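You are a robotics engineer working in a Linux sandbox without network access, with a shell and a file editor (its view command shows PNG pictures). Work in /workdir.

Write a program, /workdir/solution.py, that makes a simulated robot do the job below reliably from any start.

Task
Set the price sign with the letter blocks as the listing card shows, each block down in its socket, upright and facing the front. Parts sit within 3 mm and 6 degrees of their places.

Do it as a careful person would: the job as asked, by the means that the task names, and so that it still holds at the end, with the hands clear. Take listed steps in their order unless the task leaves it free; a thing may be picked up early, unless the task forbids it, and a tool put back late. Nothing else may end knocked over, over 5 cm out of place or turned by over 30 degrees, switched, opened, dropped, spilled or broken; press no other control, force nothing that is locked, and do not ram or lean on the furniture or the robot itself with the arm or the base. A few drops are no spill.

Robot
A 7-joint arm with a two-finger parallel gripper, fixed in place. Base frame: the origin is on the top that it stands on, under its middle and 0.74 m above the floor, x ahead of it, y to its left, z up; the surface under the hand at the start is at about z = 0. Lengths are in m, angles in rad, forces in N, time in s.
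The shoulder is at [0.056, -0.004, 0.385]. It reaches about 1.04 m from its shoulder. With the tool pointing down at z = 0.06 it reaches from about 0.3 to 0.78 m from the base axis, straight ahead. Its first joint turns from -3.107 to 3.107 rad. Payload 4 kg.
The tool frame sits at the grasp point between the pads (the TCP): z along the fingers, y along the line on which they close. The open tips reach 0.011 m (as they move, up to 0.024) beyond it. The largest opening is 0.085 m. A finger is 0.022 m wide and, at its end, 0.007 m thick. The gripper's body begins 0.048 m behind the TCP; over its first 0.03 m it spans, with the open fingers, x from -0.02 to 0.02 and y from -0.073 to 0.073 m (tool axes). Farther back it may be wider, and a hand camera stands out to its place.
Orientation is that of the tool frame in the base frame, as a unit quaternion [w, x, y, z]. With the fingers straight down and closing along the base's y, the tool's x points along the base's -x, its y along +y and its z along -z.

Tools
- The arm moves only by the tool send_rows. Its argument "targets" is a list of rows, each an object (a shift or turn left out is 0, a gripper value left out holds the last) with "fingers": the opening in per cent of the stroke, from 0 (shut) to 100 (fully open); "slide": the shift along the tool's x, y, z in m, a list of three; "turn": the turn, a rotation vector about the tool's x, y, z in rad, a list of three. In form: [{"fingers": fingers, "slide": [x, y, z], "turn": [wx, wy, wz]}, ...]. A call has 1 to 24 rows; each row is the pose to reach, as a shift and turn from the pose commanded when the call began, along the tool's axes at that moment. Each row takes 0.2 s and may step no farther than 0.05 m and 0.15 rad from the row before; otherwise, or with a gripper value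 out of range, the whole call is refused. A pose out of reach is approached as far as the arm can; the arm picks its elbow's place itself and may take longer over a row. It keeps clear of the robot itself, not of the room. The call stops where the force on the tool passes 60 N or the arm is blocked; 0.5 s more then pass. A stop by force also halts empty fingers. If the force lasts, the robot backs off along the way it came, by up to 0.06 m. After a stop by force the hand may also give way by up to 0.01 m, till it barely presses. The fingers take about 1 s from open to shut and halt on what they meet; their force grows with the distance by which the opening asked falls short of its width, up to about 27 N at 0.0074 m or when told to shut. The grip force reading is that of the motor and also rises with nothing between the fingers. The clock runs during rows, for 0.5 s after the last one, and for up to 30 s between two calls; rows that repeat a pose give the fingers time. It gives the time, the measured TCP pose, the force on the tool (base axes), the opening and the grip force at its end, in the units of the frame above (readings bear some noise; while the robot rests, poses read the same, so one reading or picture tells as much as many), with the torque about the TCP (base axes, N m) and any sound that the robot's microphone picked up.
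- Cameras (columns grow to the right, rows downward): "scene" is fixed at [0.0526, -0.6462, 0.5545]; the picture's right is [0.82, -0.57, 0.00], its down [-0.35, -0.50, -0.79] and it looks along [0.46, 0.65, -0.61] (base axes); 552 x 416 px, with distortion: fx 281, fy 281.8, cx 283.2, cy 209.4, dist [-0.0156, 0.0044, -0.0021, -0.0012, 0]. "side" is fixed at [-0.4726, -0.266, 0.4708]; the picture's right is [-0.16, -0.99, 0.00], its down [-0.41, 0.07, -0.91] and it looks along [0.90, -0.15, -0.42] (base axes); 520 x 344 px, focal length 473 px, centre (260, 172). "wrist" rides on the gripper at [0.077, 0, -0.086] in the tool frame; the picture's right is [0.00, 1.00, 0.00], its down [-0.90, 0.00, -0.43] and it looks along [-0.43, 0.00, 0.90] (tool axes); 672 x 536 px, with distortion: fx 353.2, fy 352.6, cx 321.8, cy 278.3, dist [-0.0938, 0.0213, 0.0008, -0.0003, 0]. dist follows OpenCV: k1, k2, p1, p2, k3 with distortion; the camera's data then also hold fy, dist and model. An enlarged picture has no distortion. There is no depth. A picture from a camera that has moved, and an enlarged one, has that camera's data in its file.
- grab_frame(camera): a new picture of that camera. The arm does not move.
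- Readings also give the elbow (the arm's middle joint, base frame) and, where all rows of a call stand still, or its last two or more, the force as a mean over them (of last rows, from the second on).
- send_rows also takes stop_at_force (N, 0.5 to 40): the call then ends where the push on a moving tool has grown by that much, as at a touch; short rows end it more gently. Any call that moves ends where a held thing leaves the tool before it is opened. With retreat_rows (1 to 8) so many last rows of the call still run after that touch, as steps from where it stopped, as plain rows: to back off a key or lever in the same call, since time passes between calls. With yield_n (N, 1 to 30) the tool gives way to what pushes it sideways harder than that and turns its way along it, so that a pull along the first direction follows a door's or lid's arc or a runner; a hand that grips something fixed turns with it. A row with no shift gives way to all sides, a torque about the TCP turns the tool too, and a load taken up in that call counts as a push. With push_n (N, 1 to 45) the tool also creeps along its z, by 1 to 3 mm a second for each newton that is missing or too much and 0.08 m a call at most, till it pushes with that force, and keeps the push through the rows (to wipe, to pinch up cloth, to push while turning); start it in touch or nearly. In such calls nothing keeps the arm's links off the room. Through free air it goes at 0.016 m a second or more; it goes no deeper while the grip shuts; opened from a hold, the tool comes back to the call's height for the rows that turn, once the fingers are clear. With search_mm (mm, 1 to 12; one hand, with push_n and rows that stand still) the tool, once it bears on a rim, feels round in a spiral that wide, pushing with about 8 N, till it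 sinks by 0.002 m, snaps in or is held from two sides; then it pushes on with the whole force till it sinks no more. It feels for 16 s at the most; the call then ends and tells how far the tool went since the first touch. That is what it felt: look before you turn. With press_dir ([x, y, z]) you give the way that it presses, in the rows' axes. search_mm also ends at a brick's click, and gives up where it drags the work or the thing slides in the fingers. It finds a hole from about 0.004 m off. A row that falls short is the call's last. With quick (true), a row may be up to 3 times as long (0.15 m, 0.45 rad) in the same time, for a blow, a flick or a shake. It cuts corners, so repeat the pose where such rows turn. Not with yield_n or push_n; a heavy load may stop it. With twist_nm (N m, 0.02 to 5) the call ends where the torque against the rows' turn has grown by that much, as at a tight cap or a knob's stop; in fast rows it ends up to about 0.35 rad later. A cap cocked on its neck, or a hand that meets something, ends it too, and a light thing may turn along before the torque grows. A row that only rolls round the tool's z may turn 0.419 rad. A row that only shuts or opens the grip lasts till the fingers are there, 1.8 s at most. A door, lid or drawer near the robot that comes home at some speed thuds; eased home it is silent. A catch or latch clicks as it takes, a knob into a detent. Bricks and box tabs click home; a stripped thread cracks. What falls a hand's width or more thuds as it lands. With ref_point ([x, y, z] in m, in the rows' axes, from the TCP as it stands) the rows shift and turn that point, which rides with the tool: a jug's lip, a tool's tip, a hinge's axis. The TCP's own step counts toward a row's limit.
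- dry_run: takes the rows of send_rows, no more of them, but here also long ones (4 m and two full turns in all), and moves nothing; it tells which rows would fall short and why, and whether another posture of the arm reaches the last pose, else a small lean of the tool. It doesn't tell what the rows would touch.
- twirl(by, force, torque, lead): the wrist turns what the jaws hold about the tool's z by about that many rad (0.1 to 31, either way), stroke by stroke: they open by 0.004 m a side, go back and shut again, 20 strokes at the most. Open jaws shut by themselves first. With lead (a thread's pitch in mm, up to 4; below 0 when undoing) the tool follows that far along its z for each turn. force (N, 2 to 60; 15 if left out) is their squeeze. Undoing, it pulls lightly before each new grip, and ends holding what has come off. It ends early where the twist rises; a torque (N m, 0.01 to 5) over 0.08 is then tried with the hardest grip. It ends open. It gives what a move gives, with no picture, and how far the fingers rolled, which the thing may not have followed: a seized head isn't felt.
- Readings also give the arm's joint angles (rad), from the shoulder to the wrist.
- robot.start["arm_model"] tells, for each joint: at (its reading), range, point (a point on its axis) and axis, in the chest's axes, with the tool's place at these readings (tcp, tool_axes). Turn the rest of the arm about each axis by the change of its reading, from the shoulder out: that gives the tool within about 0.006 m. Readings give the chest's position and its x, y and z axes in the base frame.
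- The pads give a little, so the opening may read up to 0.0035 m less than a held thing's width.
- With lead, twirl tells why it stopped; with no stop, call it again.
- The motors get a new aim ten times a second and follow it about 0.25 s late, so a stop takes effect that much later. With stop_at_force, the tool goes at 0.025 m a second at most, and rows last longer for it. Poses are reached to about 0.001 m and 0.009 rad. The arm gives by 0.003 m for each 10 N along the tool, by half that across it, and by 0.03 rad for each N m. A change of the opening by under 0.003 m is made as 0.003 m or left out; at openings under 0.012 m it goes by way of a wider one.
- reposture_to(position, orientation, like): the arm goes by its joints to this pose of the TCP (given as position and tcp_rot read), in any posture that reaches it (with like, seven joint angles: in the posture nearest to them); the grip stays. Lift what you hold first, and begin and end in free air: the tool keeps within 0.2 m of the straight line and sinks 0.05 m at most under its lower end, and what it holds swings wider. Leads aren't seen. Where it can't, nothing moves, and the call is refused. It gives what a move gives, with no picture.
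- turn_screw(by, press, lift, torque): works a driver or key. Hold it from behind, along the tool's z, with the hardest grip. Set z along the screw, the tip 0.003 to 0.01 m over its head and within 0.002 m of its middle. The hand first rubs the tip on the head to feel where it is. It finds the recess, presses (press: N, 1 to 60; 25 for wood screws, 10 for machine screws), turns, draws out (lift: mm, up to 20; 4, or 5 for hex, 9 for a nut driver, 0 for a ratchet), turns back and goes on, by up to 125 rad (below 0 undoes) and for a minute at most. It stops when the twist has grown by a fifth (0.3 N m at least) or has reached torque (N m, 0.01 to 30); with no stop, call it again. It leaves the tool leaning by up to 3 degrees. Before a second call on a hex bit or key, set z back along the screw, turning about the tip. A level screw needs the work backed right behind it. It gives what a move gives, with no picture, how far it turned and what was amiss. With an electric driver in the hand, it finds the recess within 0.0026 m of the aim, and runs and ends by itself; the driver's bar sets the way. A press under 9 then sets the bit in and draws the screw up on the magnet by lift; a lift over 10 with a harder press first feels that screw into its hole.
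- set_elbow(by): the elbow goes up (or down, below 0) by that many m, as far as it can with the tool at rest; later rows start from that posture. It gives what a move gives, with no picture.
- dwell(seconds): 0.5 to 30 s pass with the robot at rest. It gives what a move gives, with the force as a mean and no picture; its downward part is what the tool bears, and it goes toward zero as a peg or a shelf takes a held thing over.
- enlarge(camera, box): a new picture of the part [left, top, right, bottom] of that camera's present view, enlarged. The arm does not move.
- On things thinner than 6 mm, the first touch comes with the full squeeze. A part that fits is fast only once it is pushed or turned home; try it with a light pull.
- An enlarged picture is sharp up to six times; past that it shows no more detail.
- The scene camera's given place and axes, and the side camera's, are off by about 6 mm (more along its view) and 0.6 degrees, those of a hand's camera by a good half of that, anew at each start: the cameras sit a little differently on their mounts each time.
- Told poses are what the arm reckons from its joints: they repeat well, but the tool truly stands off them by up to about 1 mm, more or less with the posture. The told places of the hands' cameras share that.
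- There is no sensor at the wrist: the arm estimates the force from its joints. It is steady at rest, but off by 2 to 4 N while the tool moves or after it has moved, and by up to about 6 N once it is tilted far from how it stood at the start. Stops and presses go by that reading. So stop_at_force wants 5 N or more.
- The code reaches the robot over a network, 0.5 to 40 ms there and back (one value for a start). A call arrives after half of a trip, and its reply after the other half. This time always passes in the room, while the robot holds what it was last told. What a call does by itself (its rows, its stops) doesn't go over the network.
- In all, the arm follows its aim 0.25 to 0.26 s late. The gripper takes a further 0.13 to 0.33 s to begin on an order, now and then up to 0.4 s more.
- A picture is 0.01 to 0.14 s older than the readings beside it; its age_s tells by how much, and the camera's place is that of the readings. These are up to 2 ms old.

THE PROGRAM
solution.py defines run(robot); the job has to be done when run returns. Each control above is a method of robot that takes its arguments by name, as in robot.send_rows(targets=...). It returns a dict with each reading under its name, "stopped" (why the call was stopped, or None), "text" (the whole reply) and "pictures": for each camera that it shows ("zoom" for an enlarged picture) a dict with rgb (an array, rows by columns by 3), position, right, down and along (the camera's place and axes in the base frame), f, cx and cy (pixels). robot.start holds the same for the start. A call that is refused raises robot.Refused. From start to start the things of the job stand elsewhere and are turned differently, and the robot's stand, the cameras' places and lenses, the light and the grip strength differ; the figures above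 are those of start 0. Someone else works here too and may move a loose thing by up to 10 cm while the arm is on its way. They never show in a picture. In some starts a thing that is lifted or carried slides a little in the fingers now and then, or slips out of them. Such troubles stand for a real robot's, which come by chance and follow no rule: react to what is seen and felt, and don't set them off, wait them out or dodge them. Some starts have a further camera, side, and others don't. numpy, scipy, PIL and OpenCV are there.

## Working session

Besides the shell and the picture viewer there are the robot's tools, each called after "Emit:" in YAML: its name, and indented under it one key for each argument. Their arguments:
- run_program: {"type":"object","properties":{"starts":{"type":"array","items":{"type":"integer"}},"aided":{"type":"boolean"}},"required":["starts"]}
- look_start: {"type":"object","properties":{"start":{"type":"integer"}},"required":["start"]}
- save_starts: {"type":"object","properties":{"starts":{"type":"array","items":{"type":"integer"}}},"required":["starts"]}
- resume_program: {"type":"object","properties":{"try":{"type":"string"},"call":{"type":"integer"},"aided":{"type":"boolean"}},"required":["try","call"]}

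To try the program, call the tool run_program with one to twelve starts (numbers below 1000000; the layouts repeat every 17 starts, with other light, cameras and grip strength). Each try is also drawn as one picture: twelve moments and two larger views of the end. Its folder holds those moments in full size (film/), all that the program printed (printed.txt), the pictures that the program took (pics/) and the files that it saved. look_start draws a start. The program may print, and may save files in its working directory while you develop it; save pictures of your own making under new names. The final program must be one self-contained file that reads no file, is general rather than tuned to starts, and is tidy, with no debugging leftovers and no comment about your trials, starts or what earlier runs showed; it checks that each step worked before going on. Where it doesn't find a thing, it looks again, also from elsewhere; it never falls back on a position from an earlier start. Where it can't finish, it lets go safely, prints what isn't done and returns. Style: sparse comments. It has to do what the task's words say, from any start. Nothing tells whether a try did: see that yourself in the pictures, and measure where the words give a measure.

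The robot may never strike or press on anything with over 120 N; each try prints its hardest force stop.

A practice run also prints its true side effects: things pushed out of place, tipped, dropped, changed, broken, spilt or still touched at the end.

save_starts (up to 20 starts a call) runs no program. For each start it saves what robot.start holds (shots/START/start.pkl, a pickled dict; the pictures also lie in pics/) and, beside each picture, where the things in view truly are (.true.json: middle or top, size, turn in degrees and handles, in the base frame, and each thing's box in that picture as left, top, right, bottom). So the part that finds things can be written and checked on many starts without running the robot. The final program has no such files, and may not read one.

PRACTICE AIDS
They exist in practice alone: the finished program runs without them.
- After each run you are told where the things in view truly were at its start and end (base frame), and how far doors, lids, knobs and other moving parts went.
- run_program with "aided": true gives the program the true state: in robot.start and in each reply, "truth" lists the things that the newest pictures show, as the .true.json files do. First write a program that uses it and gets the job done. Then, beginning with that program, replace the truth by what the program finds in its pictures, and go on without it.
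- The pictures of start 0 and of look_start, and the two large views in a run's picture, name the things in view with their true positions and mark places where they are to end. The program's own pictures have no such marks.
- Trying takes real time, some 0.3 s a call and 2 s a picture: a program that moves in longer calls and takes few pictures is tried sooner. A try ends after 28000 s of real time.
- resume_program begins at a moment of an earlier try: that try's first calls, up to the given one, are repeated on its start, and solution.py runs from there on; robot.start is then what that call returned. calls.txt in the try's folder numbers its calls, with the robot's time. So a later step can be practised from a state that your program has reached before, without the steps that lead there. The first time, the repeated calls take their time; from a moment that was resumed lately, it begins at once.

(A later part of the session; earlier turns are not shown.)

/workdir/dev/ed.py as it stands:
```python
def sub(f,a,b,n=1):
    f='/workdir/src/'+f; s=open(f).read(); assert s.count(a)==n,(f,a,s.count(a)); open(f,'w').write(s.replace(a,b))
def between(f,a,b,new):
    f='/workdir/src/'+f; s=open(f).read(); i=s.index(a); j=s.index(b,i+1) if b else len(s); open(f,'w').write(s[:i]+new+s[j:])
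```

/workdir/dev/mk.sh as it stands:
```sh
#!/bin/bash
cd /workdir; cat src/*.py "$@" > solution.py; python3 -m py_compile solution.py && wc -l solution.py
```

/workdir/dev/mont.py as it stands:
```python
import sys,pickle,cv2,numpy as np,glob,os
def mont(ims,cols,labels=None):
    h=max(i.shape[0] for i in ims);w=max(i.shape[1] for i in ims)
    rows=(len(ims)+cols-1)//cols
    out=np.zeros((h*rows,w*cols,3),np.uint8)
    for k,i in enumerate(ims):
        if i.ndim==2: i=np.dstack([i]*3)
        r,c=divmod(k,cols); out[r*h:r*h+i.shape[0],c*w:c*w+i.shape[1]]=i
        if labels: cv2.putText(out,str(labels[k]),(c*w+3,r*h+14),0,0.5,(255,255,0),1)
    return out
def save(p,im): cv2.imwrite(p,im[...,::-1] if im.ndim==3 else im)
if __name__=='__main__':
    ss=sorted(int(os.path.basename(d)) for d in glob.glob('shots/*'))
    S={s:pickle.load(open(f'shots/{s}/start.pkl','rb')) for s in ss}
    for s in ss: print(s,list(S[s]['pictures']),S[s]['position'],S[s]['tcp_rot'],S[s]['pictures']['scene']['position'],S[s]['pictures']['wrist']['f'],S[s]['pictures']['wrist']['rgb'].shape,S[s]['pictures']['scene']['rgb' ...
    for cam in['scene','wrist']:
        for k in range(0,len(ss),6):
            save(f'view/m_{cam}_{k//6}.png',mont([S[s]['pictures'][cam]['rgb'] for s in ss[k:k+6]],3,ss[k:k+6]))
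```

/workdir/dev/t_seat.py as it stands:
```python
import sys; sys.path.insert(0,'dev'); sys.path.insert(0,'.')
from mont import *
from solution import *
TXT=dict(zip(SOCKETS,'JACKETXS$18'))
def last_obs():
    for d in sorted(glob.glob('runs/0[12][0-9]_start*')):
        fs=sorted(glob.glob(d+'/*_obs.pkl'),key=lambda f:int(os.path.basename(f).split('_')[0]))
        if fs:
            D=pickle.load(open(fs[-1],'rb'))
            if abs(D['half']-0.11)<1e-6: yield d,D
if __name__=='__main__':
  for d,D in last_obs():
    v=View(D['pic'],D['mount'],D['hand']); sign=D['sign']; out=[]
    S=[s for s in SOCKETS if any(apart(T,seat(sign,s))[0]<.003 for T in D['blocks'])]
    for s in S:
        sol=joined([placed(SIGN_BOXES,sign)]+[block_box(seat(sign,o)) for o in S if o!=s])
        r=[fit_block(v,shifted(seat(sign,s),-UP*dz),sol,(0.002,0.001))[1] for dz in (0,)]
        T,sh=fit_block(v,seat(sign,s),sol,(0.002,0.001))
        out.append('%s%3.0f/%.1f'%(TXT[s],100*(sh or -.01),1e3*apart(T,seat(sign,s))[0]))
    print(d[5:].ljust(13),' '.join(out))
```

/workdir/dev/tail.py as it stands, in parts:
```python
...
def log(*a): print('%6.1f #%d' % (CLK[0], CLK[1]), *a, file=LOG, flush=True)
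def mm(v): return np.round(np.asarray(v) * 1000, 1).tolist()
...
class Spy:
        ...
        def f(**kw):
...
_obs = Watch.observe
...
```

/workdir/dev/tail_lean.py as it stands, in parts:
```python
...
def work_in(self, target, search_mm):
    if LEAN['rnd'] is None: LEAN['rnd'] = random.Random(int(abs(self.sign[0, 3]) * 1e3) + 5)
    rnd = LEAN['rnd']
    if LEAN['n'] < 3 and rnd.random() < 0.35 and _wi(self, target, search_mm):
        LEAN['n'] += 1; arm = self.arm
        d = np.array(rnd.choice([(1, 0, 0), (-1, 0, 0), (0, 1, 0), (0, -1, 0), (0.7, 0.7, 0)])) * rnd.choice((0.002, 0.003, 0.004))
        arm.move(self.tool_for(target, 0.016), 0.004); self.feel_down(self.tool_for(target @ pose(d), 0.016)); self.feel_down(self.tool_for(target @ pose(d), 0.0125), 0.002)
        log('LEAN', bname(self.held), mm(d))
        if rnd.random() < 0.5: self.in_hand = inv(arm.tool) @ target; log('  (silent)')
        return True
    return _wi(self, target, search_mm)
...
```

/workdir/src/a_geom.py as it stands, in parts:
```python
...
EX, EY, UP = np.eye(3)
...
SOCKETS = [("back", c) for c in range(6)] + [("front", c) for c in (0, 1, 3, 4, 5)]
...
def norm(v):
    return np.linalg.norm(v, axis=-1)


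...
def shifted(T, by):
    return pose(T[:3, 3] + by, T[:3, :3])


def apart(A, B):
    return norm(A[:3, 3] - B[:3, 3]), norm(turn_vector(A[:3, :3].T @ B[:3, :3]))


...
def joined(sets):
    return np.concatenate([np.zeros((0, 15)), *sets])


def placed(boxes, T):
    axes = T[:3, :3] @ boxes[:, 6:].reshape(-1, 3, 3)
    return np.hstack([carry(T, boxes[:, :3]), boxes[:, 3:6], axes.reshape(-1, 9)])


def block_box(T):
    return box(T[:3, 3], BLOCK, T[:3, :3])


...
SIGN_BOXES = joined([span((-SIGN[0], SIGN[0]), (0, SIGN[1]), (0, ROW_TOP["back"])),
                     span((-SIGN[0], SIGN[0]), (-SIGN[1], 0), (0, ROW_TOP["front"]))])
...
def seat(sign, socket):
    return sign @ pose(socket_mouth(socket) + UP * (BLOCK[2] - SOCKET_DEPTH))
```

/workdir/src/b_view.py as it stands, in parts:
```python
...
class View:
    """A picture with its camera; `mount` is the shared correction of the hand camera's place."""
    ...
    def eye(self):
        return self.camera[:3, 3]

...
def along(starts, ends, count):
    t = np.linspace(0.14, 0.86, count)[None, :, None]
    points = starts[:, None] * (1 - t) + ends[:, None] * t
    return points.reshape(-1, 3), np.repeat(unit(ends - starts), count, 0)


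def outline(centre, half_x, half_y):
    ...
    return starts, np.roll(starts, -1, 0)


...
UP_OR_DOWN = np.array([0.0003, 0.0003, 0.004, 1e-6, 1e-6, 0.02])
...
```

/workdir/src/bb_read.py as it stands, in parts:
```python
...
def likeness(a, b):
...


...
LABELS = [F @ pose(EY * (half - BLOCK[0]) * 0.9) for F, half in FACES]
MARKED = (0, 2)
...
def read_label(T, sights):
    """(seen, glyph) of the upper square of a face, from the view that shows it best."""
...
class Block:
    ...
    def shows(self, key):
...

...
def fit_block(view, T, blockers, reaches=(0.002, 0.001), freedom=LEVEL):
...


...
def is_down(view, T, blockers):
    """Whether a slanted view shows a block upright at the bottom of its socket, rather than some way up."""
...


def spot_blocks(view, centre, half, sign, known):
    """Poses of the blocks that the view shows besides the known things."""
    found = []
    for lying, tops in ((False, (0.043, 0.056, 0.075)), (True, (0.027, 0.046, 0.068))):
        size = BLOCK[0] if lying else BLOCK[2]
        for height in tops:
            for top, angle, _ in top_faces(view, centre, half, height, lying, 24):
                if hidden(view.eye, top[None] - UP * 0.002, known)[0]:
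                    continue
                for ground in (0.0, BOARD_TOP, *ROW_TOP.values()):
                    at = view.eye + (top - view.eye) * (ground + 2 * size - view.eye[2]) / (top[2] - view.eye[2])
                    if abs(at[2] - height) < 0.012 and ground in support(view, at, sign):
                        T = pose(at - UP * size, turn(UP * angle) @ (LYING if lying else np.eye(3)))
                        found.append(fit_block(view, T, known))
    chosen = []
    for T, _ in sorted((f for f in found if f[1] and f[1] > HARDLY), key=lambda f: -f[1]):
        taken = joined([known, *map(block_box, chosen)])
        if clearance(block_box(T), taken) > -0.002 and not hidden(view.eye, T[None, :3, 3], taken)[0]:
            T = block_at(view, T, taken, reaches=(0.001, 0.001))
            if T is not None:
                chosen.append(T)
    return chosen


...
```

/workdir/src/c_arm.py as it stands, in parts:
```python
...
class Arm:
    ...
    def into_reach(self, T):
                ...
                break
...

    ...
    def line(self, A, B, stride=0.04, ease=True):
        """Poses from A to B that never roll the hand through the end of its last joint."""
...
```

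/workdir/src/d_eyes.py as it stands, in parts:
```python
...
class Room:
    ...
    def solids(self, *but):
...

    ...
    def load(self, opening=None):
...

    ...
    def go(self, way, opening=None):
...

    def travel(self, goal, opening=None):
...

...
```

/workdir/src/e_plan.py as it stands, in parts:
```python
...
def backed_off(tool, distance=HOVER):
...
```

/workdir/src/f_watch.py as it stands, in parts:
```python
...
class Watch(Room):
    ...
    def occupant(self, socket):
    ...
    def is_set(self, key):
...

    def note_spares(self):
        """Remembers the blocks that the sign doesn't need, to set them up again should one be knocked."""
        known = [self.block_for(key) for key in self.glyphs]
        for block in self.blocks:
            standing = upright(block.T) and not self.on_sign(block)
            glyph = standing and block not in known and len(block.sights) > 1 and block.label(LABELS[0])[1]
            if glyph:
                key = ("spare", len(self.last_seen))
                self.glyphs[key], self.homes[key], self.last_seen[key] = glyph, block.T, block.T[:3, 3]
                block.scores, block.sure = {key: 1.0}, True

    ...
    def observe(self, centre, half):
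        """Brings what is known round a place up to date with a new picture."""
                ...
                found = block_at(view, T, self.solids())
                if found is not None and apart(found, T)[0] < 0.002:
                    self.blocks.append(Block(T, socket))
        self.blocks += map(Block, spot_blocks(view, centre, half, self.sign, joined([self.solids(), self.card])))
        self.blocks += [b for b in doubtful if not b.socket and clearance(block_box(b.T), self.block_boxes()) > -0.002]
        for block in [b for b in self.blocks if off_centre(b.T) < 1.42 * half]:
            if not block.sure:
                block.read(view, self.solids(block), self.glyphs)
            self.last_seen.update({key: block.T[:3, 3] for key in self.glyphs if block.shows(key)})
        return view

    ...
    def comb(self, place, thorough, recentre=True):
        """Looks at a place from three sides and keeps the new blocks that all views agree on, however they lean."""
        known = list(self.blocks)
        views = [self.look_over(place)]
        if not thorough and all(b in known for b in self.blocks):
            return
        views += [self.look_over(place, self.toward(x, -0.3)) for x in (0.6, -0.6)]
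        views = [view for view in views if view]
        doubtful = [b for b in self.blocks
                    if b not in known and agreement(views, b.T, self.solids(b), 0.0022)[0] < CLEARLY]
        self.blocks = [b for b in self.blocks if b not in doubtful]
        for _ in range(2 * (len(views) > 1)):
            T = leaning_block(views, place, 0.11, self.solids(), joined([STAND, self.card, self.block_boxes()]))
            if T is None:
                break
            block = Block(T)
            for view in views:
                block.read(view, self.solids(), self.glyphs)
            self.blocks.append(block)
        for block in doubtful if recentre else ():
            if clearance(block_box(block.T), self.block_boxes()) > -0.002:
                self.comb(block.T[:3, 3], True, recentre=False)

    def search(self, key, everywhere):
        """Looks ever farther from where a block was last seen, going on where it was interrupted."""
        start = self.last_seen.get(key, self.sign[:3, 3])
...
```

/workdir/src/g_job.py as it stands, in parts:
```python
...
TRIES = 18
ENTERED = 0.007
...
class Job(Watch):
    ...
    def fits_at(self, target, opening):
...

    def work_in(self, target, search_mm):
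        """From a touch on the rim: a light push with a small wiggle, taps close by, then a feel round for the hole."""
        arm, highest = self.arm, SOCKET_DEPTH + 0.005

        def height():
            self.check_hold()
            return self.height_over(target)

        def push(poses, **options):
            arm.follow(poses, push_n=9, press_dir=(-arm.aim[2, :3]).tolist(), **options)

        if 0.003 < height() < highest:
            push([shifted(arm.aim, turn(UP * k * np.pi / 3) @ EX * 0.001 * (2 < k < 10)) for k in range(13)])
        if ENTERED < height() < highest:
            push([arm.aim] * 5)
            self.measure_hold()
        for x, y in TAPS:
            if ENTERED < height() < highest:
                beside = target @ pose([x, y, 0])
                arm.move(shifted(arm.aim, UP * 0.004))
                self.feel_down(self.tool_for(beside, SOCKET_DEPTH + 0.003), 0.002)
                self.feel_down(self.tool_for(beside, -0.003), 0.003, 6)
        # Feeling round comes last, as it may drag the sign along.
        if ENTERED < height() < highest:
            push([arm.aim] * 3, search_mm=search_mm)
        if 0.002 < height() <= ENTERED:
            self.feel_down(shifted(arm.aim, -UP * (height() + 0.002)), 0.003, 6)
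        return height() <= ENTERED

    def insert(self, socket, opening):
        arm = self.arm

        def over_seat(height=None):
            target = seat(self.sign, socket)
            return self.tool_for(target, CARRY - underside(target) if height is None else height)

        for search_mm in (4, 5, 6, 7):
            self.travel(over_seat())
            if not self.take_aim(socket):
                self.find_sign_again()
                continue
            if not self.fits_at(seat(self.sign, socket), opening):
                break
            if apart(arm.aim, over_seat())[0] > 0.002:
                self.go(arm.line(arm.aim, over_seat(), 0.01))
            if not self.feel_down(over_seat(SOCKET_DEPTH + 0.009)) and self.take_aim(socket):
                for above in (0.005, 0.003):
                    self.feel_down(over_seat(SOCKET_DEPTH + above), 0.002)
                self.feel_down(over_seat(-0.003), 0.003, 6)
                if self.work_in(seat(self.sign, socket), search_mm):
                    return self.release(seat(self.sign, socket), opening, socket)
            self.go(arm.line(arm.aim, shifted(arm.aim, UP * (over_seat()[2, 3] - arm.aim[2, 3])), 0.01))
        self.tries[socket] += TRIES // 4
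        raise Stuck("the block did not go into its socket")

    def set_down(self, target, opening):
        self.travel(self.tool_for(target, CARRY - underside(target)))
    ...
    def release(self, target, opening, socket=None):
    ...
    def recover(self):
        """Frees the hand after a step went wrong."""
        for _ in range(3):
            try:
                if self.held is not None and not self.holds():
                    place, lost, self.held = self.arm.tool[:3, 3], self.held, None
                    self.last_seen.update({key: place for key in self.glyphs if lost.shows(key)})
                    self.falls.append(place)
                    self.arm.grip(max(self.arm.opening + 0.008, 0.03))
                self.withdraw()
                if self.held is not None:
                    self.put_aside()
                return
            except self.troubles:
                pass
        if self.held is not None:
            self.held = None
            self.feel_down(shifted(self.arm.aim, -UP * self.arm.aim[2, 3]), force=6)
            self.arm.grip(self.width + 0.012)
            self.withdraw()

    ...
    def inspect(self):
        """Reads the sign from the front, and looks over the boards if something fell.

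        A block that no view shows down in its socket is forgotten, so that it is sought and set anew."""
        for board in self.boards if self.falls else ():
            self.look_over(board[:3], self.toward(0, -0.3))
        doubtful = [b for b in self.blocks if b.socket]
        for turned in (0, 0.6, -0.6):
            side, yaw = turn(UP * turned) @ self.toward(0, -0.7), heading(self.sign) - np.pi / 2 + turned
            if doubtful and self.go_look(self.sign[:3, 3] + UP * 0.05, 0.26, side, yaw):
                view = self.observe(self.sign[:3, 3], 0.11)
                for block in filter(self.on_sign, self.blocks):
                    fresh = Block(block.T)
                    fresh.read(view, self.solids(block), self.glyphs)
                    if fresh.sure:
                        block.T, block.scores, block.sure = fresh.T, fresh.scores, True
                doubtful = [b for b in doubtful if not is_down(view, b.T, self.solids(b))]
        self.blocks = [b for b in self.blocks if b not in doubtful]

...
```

```bash
cd /workdir; cat > dev/t_print.py <<'E'
import sys,pickle; sys.path.insert(0,'dev')
from t_seat import *
from multiprocessing import Pool
def one(f):
    try: D=pickle.load(open(f,'rb'))
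    except Exception: return []
    if not D.get('truth') or not D.get('glyphs') or D['half']>0.115: return []
    sign=D['sign']
    if norm((D['centre']-sign[:3,3])[:2])>0.13: return []
    v=View(D['pic'],D['mount'],D['hand']); out=[]
    prior=D.get('before',D['blocks'])
    S=[s for s in SOCKETS if any(apart(T,seat(sign,s))[0]<.004 for T in prior)]
    for s in S:
        T=seat(sign,s)
        if D['half']<0.1 and norm((T[:3,3]-D['centre'])[:2])>0.005: continue
        t=min((t for t in D['truth'] if t['name'].endswith('block')),key=lambda t:norm(T[:3,3]-t['centre']),default=None)
        if t is None or norm(T[:3,3]-t['centre'])>0.02: continue
        sol=joined([placed(SIGN_BOXES,sign)]+[block_box(seat(sign,o)) for o in S if o!=s])
        fits=[fit_block(v,shifted(T,UP*.004*k),sol,freedom=UP_OR_DOWN) for k in range(4)]
        F,sh=max(fits,key=lambda f:f[1] or 0)
        lab=[read_label(T@LABELS[k],[(v,sol,np.eye(4))]) for k in MARKED]
        lk=[None if not seen else (-1 if g is None else round(likeness(g,D['glyphs'][s]),2)) for seen,g in lab]
        out.append((f[5:],TXT[s],D['half'],t['tilt'],round(1e3*(t['centre'][2]-T[2,3])),round(float(sh or 0),2),round(1e3*(F[2,3]-T[2,3]),1),lk))
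    return out
if __name__=='__main__':
    fs=sorted(glob.glob('runs/0[123][0-9]_start*/*_obs.pkl')); print(len(fs))
    with Pool(8) as p: R=sum(p.map(one,fs,8),[])
    pickle.dump(R,open('/tmp/print.pkl','wb'))
    good=[r for r in R if r[3]<5 and abs(r[4])<3]; bad=[r for r in R if r not in good]
    for half in (0.11,0.05):
        g=[r for r in good if abs(r[2]-half)<1e-6]
        print('half',half,len(g))
        for k in range(2):
            x=np.array([r[7][k] for r in g if r[7][k] is not None]); 
            if len(x): print(' face',k,len(x),np.percentile(x,[0,1,5,50]).round(2))
        print([r for r in g if any(x is not None and x<0.85 for x in r[7])][:25])
    print('BAD')
    for r in bad: print(r)
E
nproc; time python3 dev/t_print.py
```

```text
2
3538
half 0.11 1173
 face 0 1173 [0.82 0.92 0.97 1.  ]
 face 1 1151 [0.34 0.38 0.66 0.98]
[('010_start3/246_obs.pkl', 'E', 0.11, 0, 0, 0.98, np.float64(0.5), [0.95, 0.74]), ('010_start3/246_obs.pkl', 'S', 0.11, 0, 0, 0.73, np.float64(0.8), [0.99, 0.66]), ('010_start3/246_obs.pkl', '1', 0.11, 0, 0, 0.85, np.float64(2.0), [0.99, 0.35]), ('010_start3/246_obs.pkl', '8', 0.11, 0, 0, 0.91, np.float64(1.6), [0.99, 0.81]), ('010_start4/236_obs.pkl', 'E', 0.11, 0, 0, 0.98, np.float64(-0.3), [0.98, 0.84]), ('010_start4/236_obs.pkl', 'S', 0.11, 0, 0, 0.98, np.float64(0.7), [1.0, 0.76]), ('010_start4/236_obs.pkl', '1', 0.11, 0, 0, 0.98, np.float64(0.1), [1.0, 0.77]), ('010_start5/237_obs.pkl', '1', 0.11, 0, 0, 0.98, np.float64(0.3), [1.0, 0.84]), ('010_start7/233_obs.pkl', '1', 0.11, 0, 0, 0.98, np.float64(1.0), [1.0, 0.82]), ('012_start11/259_obs.pkl', '1', 0.11, 0, 1, 0.98, np.float64(0.5), [1.0, 0.82]), ('012_start12/242_obs.pkl', '1', 0.11, 0, 0, 0.98, np.float64(1.0), [1.0, 0.74]), ('012_start8/239_obs.pkl', '1', 0.11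, 0, 0, 0.98, np.float64(0.6), [0.99, 0.76]), ('012_start9/269_obs.pkl', 'E', 0.11, 0, 0, 0.89, np.float64(-0.5), [0.96, 0.75]), ('012_start9/269_obs.pkl', '1', 0.11, 0, 0, 0.81, np.float64(0.7), [0.99, 0.36]), ('012_start9/269_obs.pkl', '8', 0.11, 0, 0, 0.81, np.float64(0.6), [0.99, 0.81]), ('013_start14/579_obs.pkl', 'S', 0.11, 0, 0, 0.95, np.float64(0.9), [1.0, 0.84]), ('013_start14/579_obs.pkl', '1', 0.11, 0, 0, 0.98, np.float64(1.2), [0.99, 0.71]), ('014_start14/347_obs.pkl', '1', 0.11, 0, -1, 1.0, np.float64(1.2), [1.0, 0.61]), ('015_start20/422_obs.pkl', 'E', 0.11, 0, 0, 0.91, np.float64(-0.5), [0.98, 0.71]), ('015_start20/422_obs.pkl', 'S', 0.11, 0, 0, 0.98, np.float64(1.5), [0.99, 0.6]), ('015_start20/422_obs.pkl', '1', 0.11, 0, 0, 0.96, np.float64(1.6), [0.99, 0.57]), ('015_start20/422_obs.pkl', '8', 0.11, 0, 0, 0.95, np.float64(1.4), [0.99, 0.81]), ('015_start21/457_obs.pkl', 'S', 0.11, 0, 0, 1.0, np.float64(1.3), [1.0, 0.75]), ('015_start21/457_obs.pkl', '1', 0.11, 0, 0, 0.87, np.float64(0.6), [0.99, 0.71]), ('015_start22/458_obs.pkl', 'S', 0.11, 0, 0, 0.95, np.float64(1.1), [1.0, 0.73])]
half 0.05 12
 face 0 12 [1. 1. 1. 1.]
[]
BAD
('013_start17/206_obs.pkl', '$', 0.06, 125, 2, 0.3, np.float64(3.0), [-1, -1])
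('013_start17/352_obs.pkl', 'J', 0.05, 0, 13, 0.39, np.float64(4.9), [0.77, None])
('013_start17/556_obs.pkl', '$', 0.06, 109, 3, 0.35, np.float64(-1.4), [-1, -1])
('029_start37/452_obs.pkl', '1', 0.11, 22, 8, 0.48, np.float64(2.4), [-1, 0.42])
('030_start34/116_obs.pkl', '$', 0.05, 60, 2, 0.22, np.float64(4.5), [-1, None])
('030_start34/205_obs.pkl', '$', 0.11, 68, 3, 0.71, np.float64(-1.3), [0.82, -1])
('030_start37/069_obs.pkl', '1', 0.11, 63, 2, 0.68, np.float64(-3.5), [-1, 0.31])
('030_start37/072_obs.pkl', '1', 0.11, 63, 2, 0.52, np.float64(-0.7), [-1, 0.22])
('030_start37/075_obs.pkl', '1', 0.11, 63, 2, 0.34, np.float64(-1.3), [-1, None])
('030_start37/185_obs.pkl', 'S', 0.05, 60, 2, 0.63, np.float64(-1.9), [-1, None])
('030_start43/117_obs.pkl', 'J', 0.05, 64, 2, 0.25, np.float64(2.1), [-1, None])
('030_start43/226_obs.pkl', 'S', 0.05, 68, 3, 0.47, np.float64(-2.0), [0.14, None])
('030_start57/066_obs.pkl', '1', 0.11, 67, 3, 0.27, np.float64(9.6), [-1, -0.02])
('030_start57/292_obs.pkl', '1', 0.05, 62, 2, 0.31, np.float64(11.1), [0.72, None])
('030_start57/415_obs.pkl', '1', 0.11, 68, 3, 0.34, np.float64(-1.8), [-1, 0.12])
('030_start57/418_obs.pkl', '1', 0.11, 68, 3, 0.34, np.float64(-1.0), [-1, 0.14])
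('030_start57/421_obs.pkl', '1', 0.11, 68, 3, 0.42, np.float64(11.1), [-1, None])
('030_start60/112_obs.pkl', 'J', 0.05, 64, 2, 0.25, np.float64(3.4), [-1, None])
('030_start60/225_obs.pkl', 'S', 0.05, 67, 3, 0.6, np.float64(-2.1), [0.22, None])
('030_start62/064_obs.pkl', 'E', 0.05, 58, 2, 0.78, np.float64(5.0), [-1, None])
('030_start62/305_obs.pkl', 'X', 0.11, 63, 2, 0.36, np.float64(-2.4), [-1, 0.28])
('030_start62/575_obs.pkl', '1', 0.11, 22, 8, 0.45, np.float64(9.1), [-1, 0.46])
real	0m16.520s
user	0m25.895s
sys	0m2.919s
```

```bash
cd /workdir; cp -r src /tmp/src_030; cat > /tmp/e1.py <<'E'
import sys; sys.path.insert(0,'dev')
from ed import *
sub('bb_read.py','''def spot_blocks(view, centre''','''def shows_print(view, T, blockers, glyph):
    """Whether the glyphs are where they would be on a block in that pose; a leaning one may have the same outline."""
    (_, top), (seen, front) = (read_label(T @ LABELS[k], [(view, blockers, np.eye(4))]) for k in MARKED)
    return top is not None and likeness(top, glyph) > 0.88 and (front is not None or not seen)


def spot_blocks(view, centre''')
sub('g_job.py','''    def work_in(self, target, search_mm):''','''    def work_in(self, target, feel_round):''')
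sub('g_job.py','''        # Feeling round comes last, as it may drag the sign along.
        if ENTERED < height() < highest:
            push([arm.aim] * 3, search_mm=search_mm)
''','''        # Feeling round comes last, as it may drag the sign along.
        if feel_round and ENTERED < height() < highest:
            push([arm.aim] * 3, search_mm=4)
''')
sub('g_job.py','''        for search_mm in (4, 5, 6, 7):
            self.travel(over_seat())''','''        misses = 0
        for _ in range(4):
            self.travel(over_seat())''')
sub('g_job.py','''            if not self.fits_at(seat(self.sign, socket), opening):
                break''','''            if misses == 2 or not self.fits_at(seat(self.sign, socket), opening):
                break''')
sub('g_job.py','''                if self.work_in(seat(self.sign, socket), search_mm):
                    return self.release(seat(self.sign, socket), opening, socket)
''','''                if self.work_in(seat(self.sign, socket), feel_round=not misses):
                    return self.release(seat(self.sign, socket), opening, socket)
                misses += 1
''')
sub('g_job.py','''        self.tries[socket] += TRIES // 4
        raise Stuck''','''        self.tries[socket] += TRIES // 4
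        self.recover()
        self.inspect()
        raise Stuck''')
sub('g_job.py','''        self.blocks.append(block)
        self.go(self.arm.line(self.arm.aim, self.arm.into_reach(backed_off(self.arm.aim)), 0.015))
        self.observe(target[:3, 3], 0.05)
        if socket and fall > 0.003:
            self.inspect()
''','''        self.blocks.append(block)
        self.saw(block, target[:3, 3])
        self.go(self.arm.line(self.arm.aim, self.arm.into_reach(backed_off(self.arm.aim)), 0.015))
        view = self.observe(target[:3, 3], 0.05)
        if socket and (fall > 0.003 or not shows_print(view, block.T, self.solids(block), self.glyphs[socket])):
            self.inspect()
''')
sub('g_job.py','''                    self.last_seen.update({key: place for key in self.glyphs if lost.shows(key)})
''','''                    self.saw(lost, place)
''')
sub('f_watch.py','''            self.last_seen.update({key: block.T[:3, 3] for key in self.glyphs if block.shows(key)})
''','''            self.saw(block, block.T[:3, 3])
''')
sub('f_watch.py','''    def note_spares(self):''','''    def saw(self, block, place):
        self.last_seen.update({key: place for key in self.glyphs if block.shows(key)})

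    def note_spares(self):''')
sub('g_job.py','''        doubtful = [b for b in self.blocks if b.socket]
        for turned''','''        doubtful = [self.occupant(socket) for socket in SOCKETS if self.is_set(socket)]
        for turned''')
sub('g_job.py','''                doubtful = [b for b in doubtful if not is_down(view, b.T, self.solids(b))]
''','''                doubtful = [b for b in doubtful if not (is_down(view, b.T, self.solids(b))
                            and shows_print(view, b.T, self.solids(b), self.glyphs[b.socket]))]
''')
E
python3 /tmp/e1.py; cat >> dev/tail.py <<'E'
_shp = shows_print
def shows_print(view, T, blockers, glyph):
    r = _shp(view, T, blockers, glyph)
    if not r: log('  NO PRINT', mm(T[:3, 3]))
    return r
E
sed -i 's/def work_in(self, target, search_mm)/def work_in(self, target, feel_round)/; s/_wi(self, target, search_mm)/_wi(self, target, feel_round)/g' dev/tail_lean.py; grep -n search_mm dev/tail*.py; cat src/d_eyes.py; dev/mk.sh dev/tail.py dev/tail_lean.py
```

```text
dev/tail.py:26:            if 'push_n' in kw: log('PUSH', kw.get('search_mm'), mm(r['position']), r.get('wrist_force'))
# ---------------------------------------------------------------- the robot in its room

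TABLE = span((-2, 2), (-2, 2), (-0.2, 0))
GAZE = unit(np.array([-0.18, 0.0, 1.0]))


class Room:
    """What is known of the table, and safe ways to move and look over it."""

    def __init__(self, robot):
        self.robot = robot
        self.arm = Arm(robot)
        self.mount = np.eye(4)
        self.lens = robot.start["pictures"]["wrist"]
        self.lens_in_tool = inv(self.arm.tool) @ View(self.lens).told
        self.sign = None
        self.card = NOTHING
        self.boards = NOTHING
        self.blocks = []
        self.held = None
        self.in_hand = None

    def block_boxes(self, *but):
        return joined(block_box(b.T) for b in self.blocks if b not in but)

    def solids(self, *but):
        sign = NOTHING if self.sign is None else placed(SIGN_BOXES, self.sign)
        return joined([STAND, sign, self.block_boxes(*but)])

    def obstacles(self, *but):
        return joined([TABLE, self.card, self.boards, self.solids(*but)])

    def load(self, opening=None):
        hand = hand_boxes(round(self.arm.opening if opening is None else opening, 3))
        return hand if self.held is None else joined([hand, block_box(self.in_hand)])

    def route(self, goal, opening=None):
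        """The lowest clear way to a pose, or None."""
        arm, obstacles = self.arm, self.obstacles()
        load = self.load() if opening is None else joined([self.load(), self.load(opening)])
        ends = [(T, clearance(placed(load, T), obstacles)) for T in (arm.aim, goal)]

        def clear(T):
            least = min(gap - 0.001 + 0.2 * norm((T - end)[:2, 3]) for end, gap in ends)
            return clearance(placed(load, arm.into_reach(T)), obstacles) >= min(least, 0.012)

        if ends[1][1] < 0.001:
            return None
        for height in (0, 0.12, 0.14, 0.17, 0.21, 0.26, 0.32, 0.4):
            tops = [arm.into_reach(shifted(T, UP * (height - T[2, 3]))) if T[2, 3] < height - 0.005 else T
                    for T in (arm.aim, goal)]
            legs = [(A, B) for A, B in itertools.pairwise([arm.aim, *tops, goal]) if A is not B]
            if all(clear(T) for A, B in legs for T in arm.line(A, B, 0.015, ease=False)):
                stride = 0.04 if self.held is None else 0.03
                return [arm.into_reach(T) for A, B in legs for T in arm.line(A, B, stride)] + [goal]
        return None

    def go(self, way, opening=None):
        why = self.arm.follow(way, opening)
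        if why:
            raise Stuck(f"the arm stopped on its way ({why})")

    def travel(self, goal, opening=None):
        way = self.route(goal, opening)
        if way is None:
            raise Stuck("no clear way for the hand")
        self.go(way, opening)

    def view_from(self, tool):
        view = View(dict(self.lens, rgb=self.lens["rgb"][:1, :1]), self.mount, placed(self.load(), tool))
        view.told, view.size = tool @ self.lens_in_tool, np.array(self.lens["rgb"].shape[1::-1])
        return view

    def snap(self, points=None):
        """A picture from the hand, enlarged to those points."""
        frame = self.view_from(self.arm.tool)
        low, high = np.zeros(2), frame.size
        if points is not None:
            at = frame.project(points)
            low, high = np.maximum(at.min(0) - 6, low), np.minimum(at.max(0) + 6, high)
        if points is None or (high - low).min() < 40:
            picture = self.robot.grab_frame(camera="wrist")["pictures"]["wrist"]
        else:
            picture = self.robot.enlarge(camera="wrist", box=[int(v) for v in (*low, *high)])["pictures"]["zoom"]
        return View(picture, self.mount, frame.hand)

    def straighten(self):
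        """Brings the elbow back on top where it has wandered to the side."""
        arm = self.arm
        if arm.twisted():
            arm.state = self.robot.set_elbow(by=0.3)
            arm.aim = arm.tool
        if arm.twisted() and self.held is None:
            spot = carry(self.sign, [0, -0.1, 0.35])
            self.travel(arm.into_reach(pose(spot, tool_turn(arm.bearing(spot) + arm.roll(arm.aim) / 2, np.zeros(3)))))
            arm.unwind()

    def go_look(self, target, distance, side=UP, yaw=None, but=(), leeway=2):
        """Takes the camera to where it sees the target from about that side. False if there is no such place."""
        self.straighten()
        arm, options = self.arm, []
        yaws = arm.bearing(target) + np.arange(-6, 7) * np.pi / 8 if yaw is None else yaw + np.array([0, -0.3, 0.3])
        for turned, lean, far in itertools.product(yaws, np.arange(-0.45, 0.95, 0.15), (1, 1.2, 1.5)):
            R = turn(UP * turned) @ turn(EY * lean) @ FINGERS_DOWN
            T = pose(target - R @ (GAZE * distance * far + CAMERA), R)
            aside = norm(-R @ GAZE - unit(side))
            if arm.reaches(T) and arm.slack(T) > 0.02 and aside < leeway:
                cost = (3 * aside + 2 * (far - 1) + 0.3 * abs(lean) + 5 * max(0.25 - arm.bend(T), 0)
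                        + 0.15 * abs(arm.roll(T) - arm.roll(arm.aim)) + 0.1 * abs(arm.roll(T)))
                options.append((cost + (0 if yaw is None else abs(turned - yaw)), T))
        obstacles, load = joined([self.obstacles(), placed(TABLE, pose(UP * 0.05))]), self.load()
        for _, T in sorted(options, key=lambda o: o[0]):
            if (clearance(placed(load, T), obstacles, 0.04) > 0.03
                    and self.view_from(T).sees(target[None], self.solids(*but))[0]):
                way = self.route(T)
                if way and arm.can_follow(way):
                    self.go(way + [T])
                    return True
        return False


2206 solution.py
```

Emit:
run_program:
  starts: [34,37,62,51,48]
  aided: true

```text
start 34: the program ran to its end; ended at 618 s after 400 calls; force stops 0; side effects: none; picture: runs/031_start34/film.png
truly, at the start (base frame, m): price sign base middle [0.308, -0.373, 0.022], turned -42.0 degrees; letter j block middle [0.166, -0.142, 0.027], turned -39.0 degrees; letter a block middle [0.469, -0.446, 0.027], turned -43.0 degrees; letter c block middle [0.557, -0.441, 0.027], turned -131.0 degrees; letter k block middle [0.253, -0.139, 0.027], turned -42.0 degrees; letter e block middle [0.078, -0.145, 0.027], turned -133.0 degrees; letter t block middle [0.474, -0.534, 0.027], turned -41.0 degrees; letter x block middle [0.562, -0.528, 0.027], turned -43.0 degrees; letter s block middle [0.163, -0.055, 0.027], turned -45.0 degrees; dollar sign block middle [0.168, -0.23, 0.027], turned -134.0 degrees; digit one block middle [0.603, -0.482, 0.027], turned -133.0 degrees; digit eight block middle [0.428, -0.493, 0.027], turned -43.0 degrees; letter m block middle [0.123, -0.188, 0.027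], turned -45.0 degrees; letter r block middle [0.211, -0.185, 0.027], turned -135.0 degrees; first block board middle [0.166, -0.142, 0.004], turned -43.0 degrees; digit two block middle [0.12, -0.1, 0.027], turned -42.0 degrees
truly, at the end (base frame, m): price sign base middle [0.309, -0.372, 0.022], turned -42.0 degrees; letter j block middle [0.276, -0.298, 0.051], turned -42.0 degrees; letter a block middle [0.298, -0.318, 0.051], turned -42.0 degrees; letter c block middle [0.32, -0.337, 0.051], turned -40.0 degrees; letter k block middle [0.343, -0.357, 0.051], turned -42.0 degrees; letter e block middle [0.365, -0.377, 0.051], turned -42.0 degrees; letter t block middle [0.387, -0.398, 0.051], turned -42.0 degrees; letter x block middle [0.23, -0.347, 0.029], turned -42.0 degrees; letter s block middle [0.252, -0.368, 0.029], turned -41.0 degrees; dollar sign block middle [0.297, -0.408, 0.029], turned -42.0 degrees; digit one block middle [0.319, -0.428, 0.029], turned -42.0 degrees; digit eight block middle [0.342, -0.448, 0.029], turned -42.0 degrees; letter r block middle [0.211, -0.185, 0.027], turned -135.0 degrees; letter d block middle [0.51, -0.4, 0.027], turned 47.0 degrees; digit three block middle [0.515, -0.487, 0.027], turned 51.0 degrees; letter m block middle [0.123, -0.188, 0.027], turned -45.0 degrees
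Looking again: the block is no longer where it was.
The sign is set as the card shows.

start 37: the program ran to its end; ended at 786 s after 492 calls; force stops 0; side effects: none; picture: runs/031_start37/film.png
truly, at the start (base frame, m): price sign base middle [0.484, -0.02, 0.022], turned 9.0 degrees; letter j block middle [0.245, 0.023, 0.027], turned 4.0 degrees; letter a block middle [0.664, 0.02, 0.027], turned -2.0 degrees; letter c block middle [0.726, 0.081, 0.027], turned -90.0 degrees; letter k block middle [0.307, 0.085, 0.027], turned 1.0 degrees; letter e block middle [0.183, -0.039, 0.027], turned -90.0 degrees; letter t block middle [0.725, -0.043, 0.027], turned 0.0 degrees; letter x block middle [0.788, 0.019, 0.027], turned -2.0 degrees; letter s block middle [0.183, 0.085, 0.027], turned -2.0 degrees; dollar sign block middle [0.307, -0.039, 0.027], turned -91.0 degrees; digit one block middle [0.788, 0.081, 0.027], turned -92.0 degrees; digit eight block middle [0.663, -0.042, 0.027], turned -2.0 degrees; listing card middle [0.493, 0.293, 0.133], turned -9.0 degrees; digit five block middle [0.245, 0.085, 0.027], turned -3.0 degrees; letter r block middle [0.307, 0.023, 0.027], turned -92.0 degrees; letter d block middle [0.664, 0.082, 0.027], turned 88.0 degrees
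truly, at the end (base frame, m): price sign base middle [0.484, -0.019, 0.022], turned 9.0 degrees; letter j block middle [0.404, 0.003, 0.051], turned 8.0 degrees; letter a block middle [0.434, 0.007, 0.051], turned 9.0 degrees; letter c block middle [0.464, 0.012, 0.051], turned 10.0 degrees; letter k block middle [0.493, 0.017, 0.051], turned 9.0 degrees; letter e block middle [0.523, 0.021, 0.051], turned 8.0 degrees; letter t block middle [0.553, 0.026, 0.051], turned 9.0 degrees; letter x block middle [0.415, -0.065, 0.029], turned 10.0 degrees; letter s block middle [0.445, -0.06, 0.029], turned 8.0 degrees; dollar sign block middle [0.504, -0.051, 0.029], turned 9.0 degrees; digit one block middle [0.533, -0.046, 0.029], turned 10.0 degrees; digit eight block middle [0.563, -0.041, 0.029], turned 9.0 degrees; letter d block middle [0.664, 0.082, 0.027], turned 88.0 degrees; letter r block middle [0.307, 0.023, 0.027], turned -92.0 degrees; digit three block middle [0.726, 0.019, 0.027], turned 92.0 degrees; second block board middle [0.726, 0.019, 0.004], turned 0.0 degrees
The sign is set as the card shows.

start 62: the program ran to its end; ended at 801 s after 493 calls; force stops 0; side effects: none; picture: runs/031_start62/film.png
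truly, at the start (base frame, m): price sign base middle [0.483, -0.036, 0.022], turned -6.0 degrees; letter j block middle [0.239, 0.018, 0.027], turned 5.0 degrees; letter a block middle [0.653, 0.018, 0.027], turned 3.0 degrees; letter c block middle [0.71, 0.085, 0.027], turned -85.0 degrees; letter k block middle [0.299, 0.081, 0.027], turned 3.0 degrees; letter e block middle [0.178, -0.046, 0.027], turned -89.0 degrees; letter t block middle [0.72, -0.039, 0.027], turned 5.0 degrees; letter x block middle [0.777, 0.028, 0.027], turned 3.0 degrees; letter s block middle [0.175, 0.078, 0.027], turned -1.0 degrees; dollar sign block middle [0.302, -0.043, 0.027], turned -90.0 degrees; digit one block middle [0.772, 0.09, 0.027], turned -87.0 degrees; digit eight block middle [0.658, -0.044, 0.027], turned 3.0 degrees; letter d block middle [0.648, 0.08, 0.027], turned 93.0 degrees; listing card middle [0.511, 0.316, 0.133], turned 3.0 degrees; digit three block middle [0.715, 0.023, 0.027], turned 97.0 degrees; second block board middle [0.715, 0.023, 0.004], turned 5.0 degrees
truly, at the end (base frame, m): price sign base middle [0.483, -0.036, 0.022], turned -6.0 degrees; letter j block middle [0.412, 0.005, 0.051], turned -6.0 degrees; letter a block middle [0.442, 0.002, 0.051], turned -6.0 degrees; letter c block middle [0.471, -0.001, 0.051], turned -5.0 degrees; letter k block middle [0.501, -0.004, 0.051], turned -6.0 degrees; letter e block middle [0.532, -0.007, 0.051], turned -6.0 degrees; letter t block middle [0.561, -0.011, 0.051], turned -6.0 degrees; letter x block middle [0.405, -0.062, 0.029], turned -6.0 degrees; letter s block middle [0.435, -0.066, 0.029], turned -5.0 degrees; dollar sign block middle [0.495, -0.072, 0.029], turned -6.0 degrees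; digit one block middle [0.524, -0.075, 0.029], turned -7.0 degrees; digit eight block middle [0.554, -0.078, 0.029], turned -6.0 degrees; letter r block middle [0.301, 0.019, 0.027], turned -90.0 degrees; letter d block middle [0.648, 0.08, 0.027], turned 93.0 degrees; letter m block middle [0.24, -0.044, 0.027], turned -1.0 degrees; digit three block middle [0.715, 0.023, 0.027], turned 97.0 degrees
The sign is set as the card shows.

start 51: the program ran to its end; ended at 867 s after 508 calls; force stops 0; side effects: none; picture: runs/031_start51/film.png
truly, at the start (base frame, m): price sign base middle [0.308, -0.373, 0.022], turned -42.0 degrees; letter j block middle [0.166, -0.142, 0.027], turned -39.0 degrees; letter a block middle [0.469, -0.446, 0.027], turned -43.0 degrees; letter c block middle [0.557, -0.441, 0.027], turned -131.0 degrees; letter k block middle [0.253, -0.139, 0.027], turned -42.0 degrees; letter e block middle [0.078, -0.145, 0.027], turned -133.0 degrees; letter t block middle [0.474, -0.534, 0.027], turned -41.0 degrees; letter x block middle [0.562, -0.528, 0.027], turned -43.0 degrees; letter s block middle [0.163, -0.055, 0.027], turned -45.0 degrees; dollar sign block middle [0.168, -0.23, 0.027], turned -134.0 degrees; digit one block middle [0.603, -0.482, 0.027], turned -133.0 degrees; digit eight block middle [0.428, -0.493, 0.027], turned -43.0 degrees; listing card middle [0.515, -0.102, 0.133], turned -39.0 degrees; letter d block middle [0.51, -0.4, 0.027], turned 47.0 degrees; digit five block middle [0.208, -0.097, 0.027], turned -46.0 degrees; letter r block middle [0.211, -0.185, 0.027], turned -135.0 degrees
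truly, at the end (base frame, m): price sign base middle [0.308, -0.373, 0.022], turned -42.0 degrees; letter j block middle [0.276, -0.298, 0.051], turned -42.0 degrees; letter a block middle [0.298, -0.317, 0.051], turned -42.0 degrees; letter c block middle [0.319, -0.338, 0.051], turned -42.0 degrees; letter k block middle [0.343, -0.358, 0.051], turned -42.0 degrees; letter e block middle [0.364, -0.379, 0.051], turned -42.0 degrees; letter t block middle [0.387, -0.398, 0.051], turned -42.0 degrees; letter x block middle [0.23, -0.348, 0.029], turned -42.0 degrees; letter s block middle [0.134, -0.066, 0.027], turned -46.0 degrees; dollar sign block middle [0.297, -0.409, 0.029], turned -42.0 degrees; digit one block middle [0.319, -0.429, 0.029], turned -43.0 degrees; digit eight block middle [0.341, -0.449, 0.029], turned -42.0 degrees; letter r block middle [0.211, -0.185, 0.027], turned -135.0 degrees; letter d block middle [0.51, -0.4, 0.027], turned 47.0 degrees; digit three block middle [0.515, -0.487, 0.027], turned 51.0 degrees; letter m block middle [0.123, -0.187, 0.027], turned -45.0 degrees
Looking again: the fingers met something.
Looking again: the block is no longer where it was.
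Looking again: no grasp for the block.
Looking again: no grasp for the block.
Looking again: no grasp for the block.
Looking again: no grasp for the block.
Looking again: no grasp for the block.
Looking again: no grasp for the block.
Looking again: no grasp for the block.
Looking again: no grasp for the block.
Looking again: no grasp for the block.
Looking again: no grasp for the block.
Looking again: no grasp for the block.
Looking again: no grasp for the block.
Looking again: no grasp for the block.
Looking again: no grasp for the block.
Looking again: no grasp for the block.
Looking again: no grasp for the block.
Not done: front row, place 2.

start 48: the program ran to its end; ended at 680 s after 437 calls; force stops 0; side effects: none; picture: runs/031_start48/film.png
truly, at the start (base frame, m): price sign base middle [0.491, -0.018, 0.022], turned -3.0 degrees; letter j block middle [0.228, 0.007, 0.027], turned 2.0 degrees; letter a block middle [0.66, 0.003, 0.027], turned -9.0 degrees; letter c block middle [0.73, 0.056, 0.027], turned -97.0 degrees; letter k block middle [0.291, 0.067, 0.027], turned -1.0 degrees; letter e block middle [0.164, -0.054, 0.027], turned -92.0 degrees; letter t block middle [0.713, -0.067, 0.027], turned -8.0 degrees; letter x block middle [0.783, -0.014, 0.027], turned -9.0 degrees; letter s block middle [0.167, 0.07, 0.027], turned -4.0 degrees; dollar sign block middle [0.288, -0.057, 0.027], turned -93.0 degrees; digit one block middle [0.792, 0.047, 0.027], turned -99.0 degrees; digit eight block middle [0.652, -0.059, 0.027], turned -9.0 degrees; letter m block middle [0.226, -0.055, 0.027], turned -4.0 degrees; letter r block middle [0.29, 0.005, 0.027], turned -93.0 degrees; first block board middle [0.228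, 0.007, 0.004], turned -2.0 degrees; digit two block middle [0.166, 0.008, 0.027], turned 0.0 degrees
truly, at the end (base frame, m): price sign base middle [0.491, -0.018, 0.022], turned -3.0 degrees; letter j block middle [0.418, 0.021, 0.051], turned -5.0 degrees; letter a block middle [0.449, 0.019, 0.051], turned -3.0 degrees; letter c block middle [0.478, 0.017, 0.051], turned -3.0 degrees; letter k block middle [0.508, 0.015, 0.051], turned -3.0 degrees; letter e block middle [0.539, 0.014, 0.051], turned -3.0 degrees; letter t block middle [0.569, 0.012, 0.051], turned -4.0 degrees; letter x block middle [0.415, -0.048, 0.029], turned -3.0 degrees; letter s block middle [0.445, -0.049, 0.029], turned -3.0 degrees; dollar sign block middle [0.505, -0.052, 0.029], turned -3.0 degrees; digit one block middle [0.534, -0.054, 0.029], turned -3.0 degrees; digit eight block middle [0.565, -0.056, 0.029], turned -3.0 degrees; letter r block middle [0.29, 0.005, 0.027], turned -93.0 degrees; letter d block middle [0.669, 0.064, 0.027], turned 80.0 degrees; digit three block middle [0.722, -0.006, 0.027], turned 84.0 degrees; second block board middle [0.722, -0.006, 0.004], turned -8.0 degrees
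Looking again: the block is no longer where it was.
The sign is set as the card shows.
```

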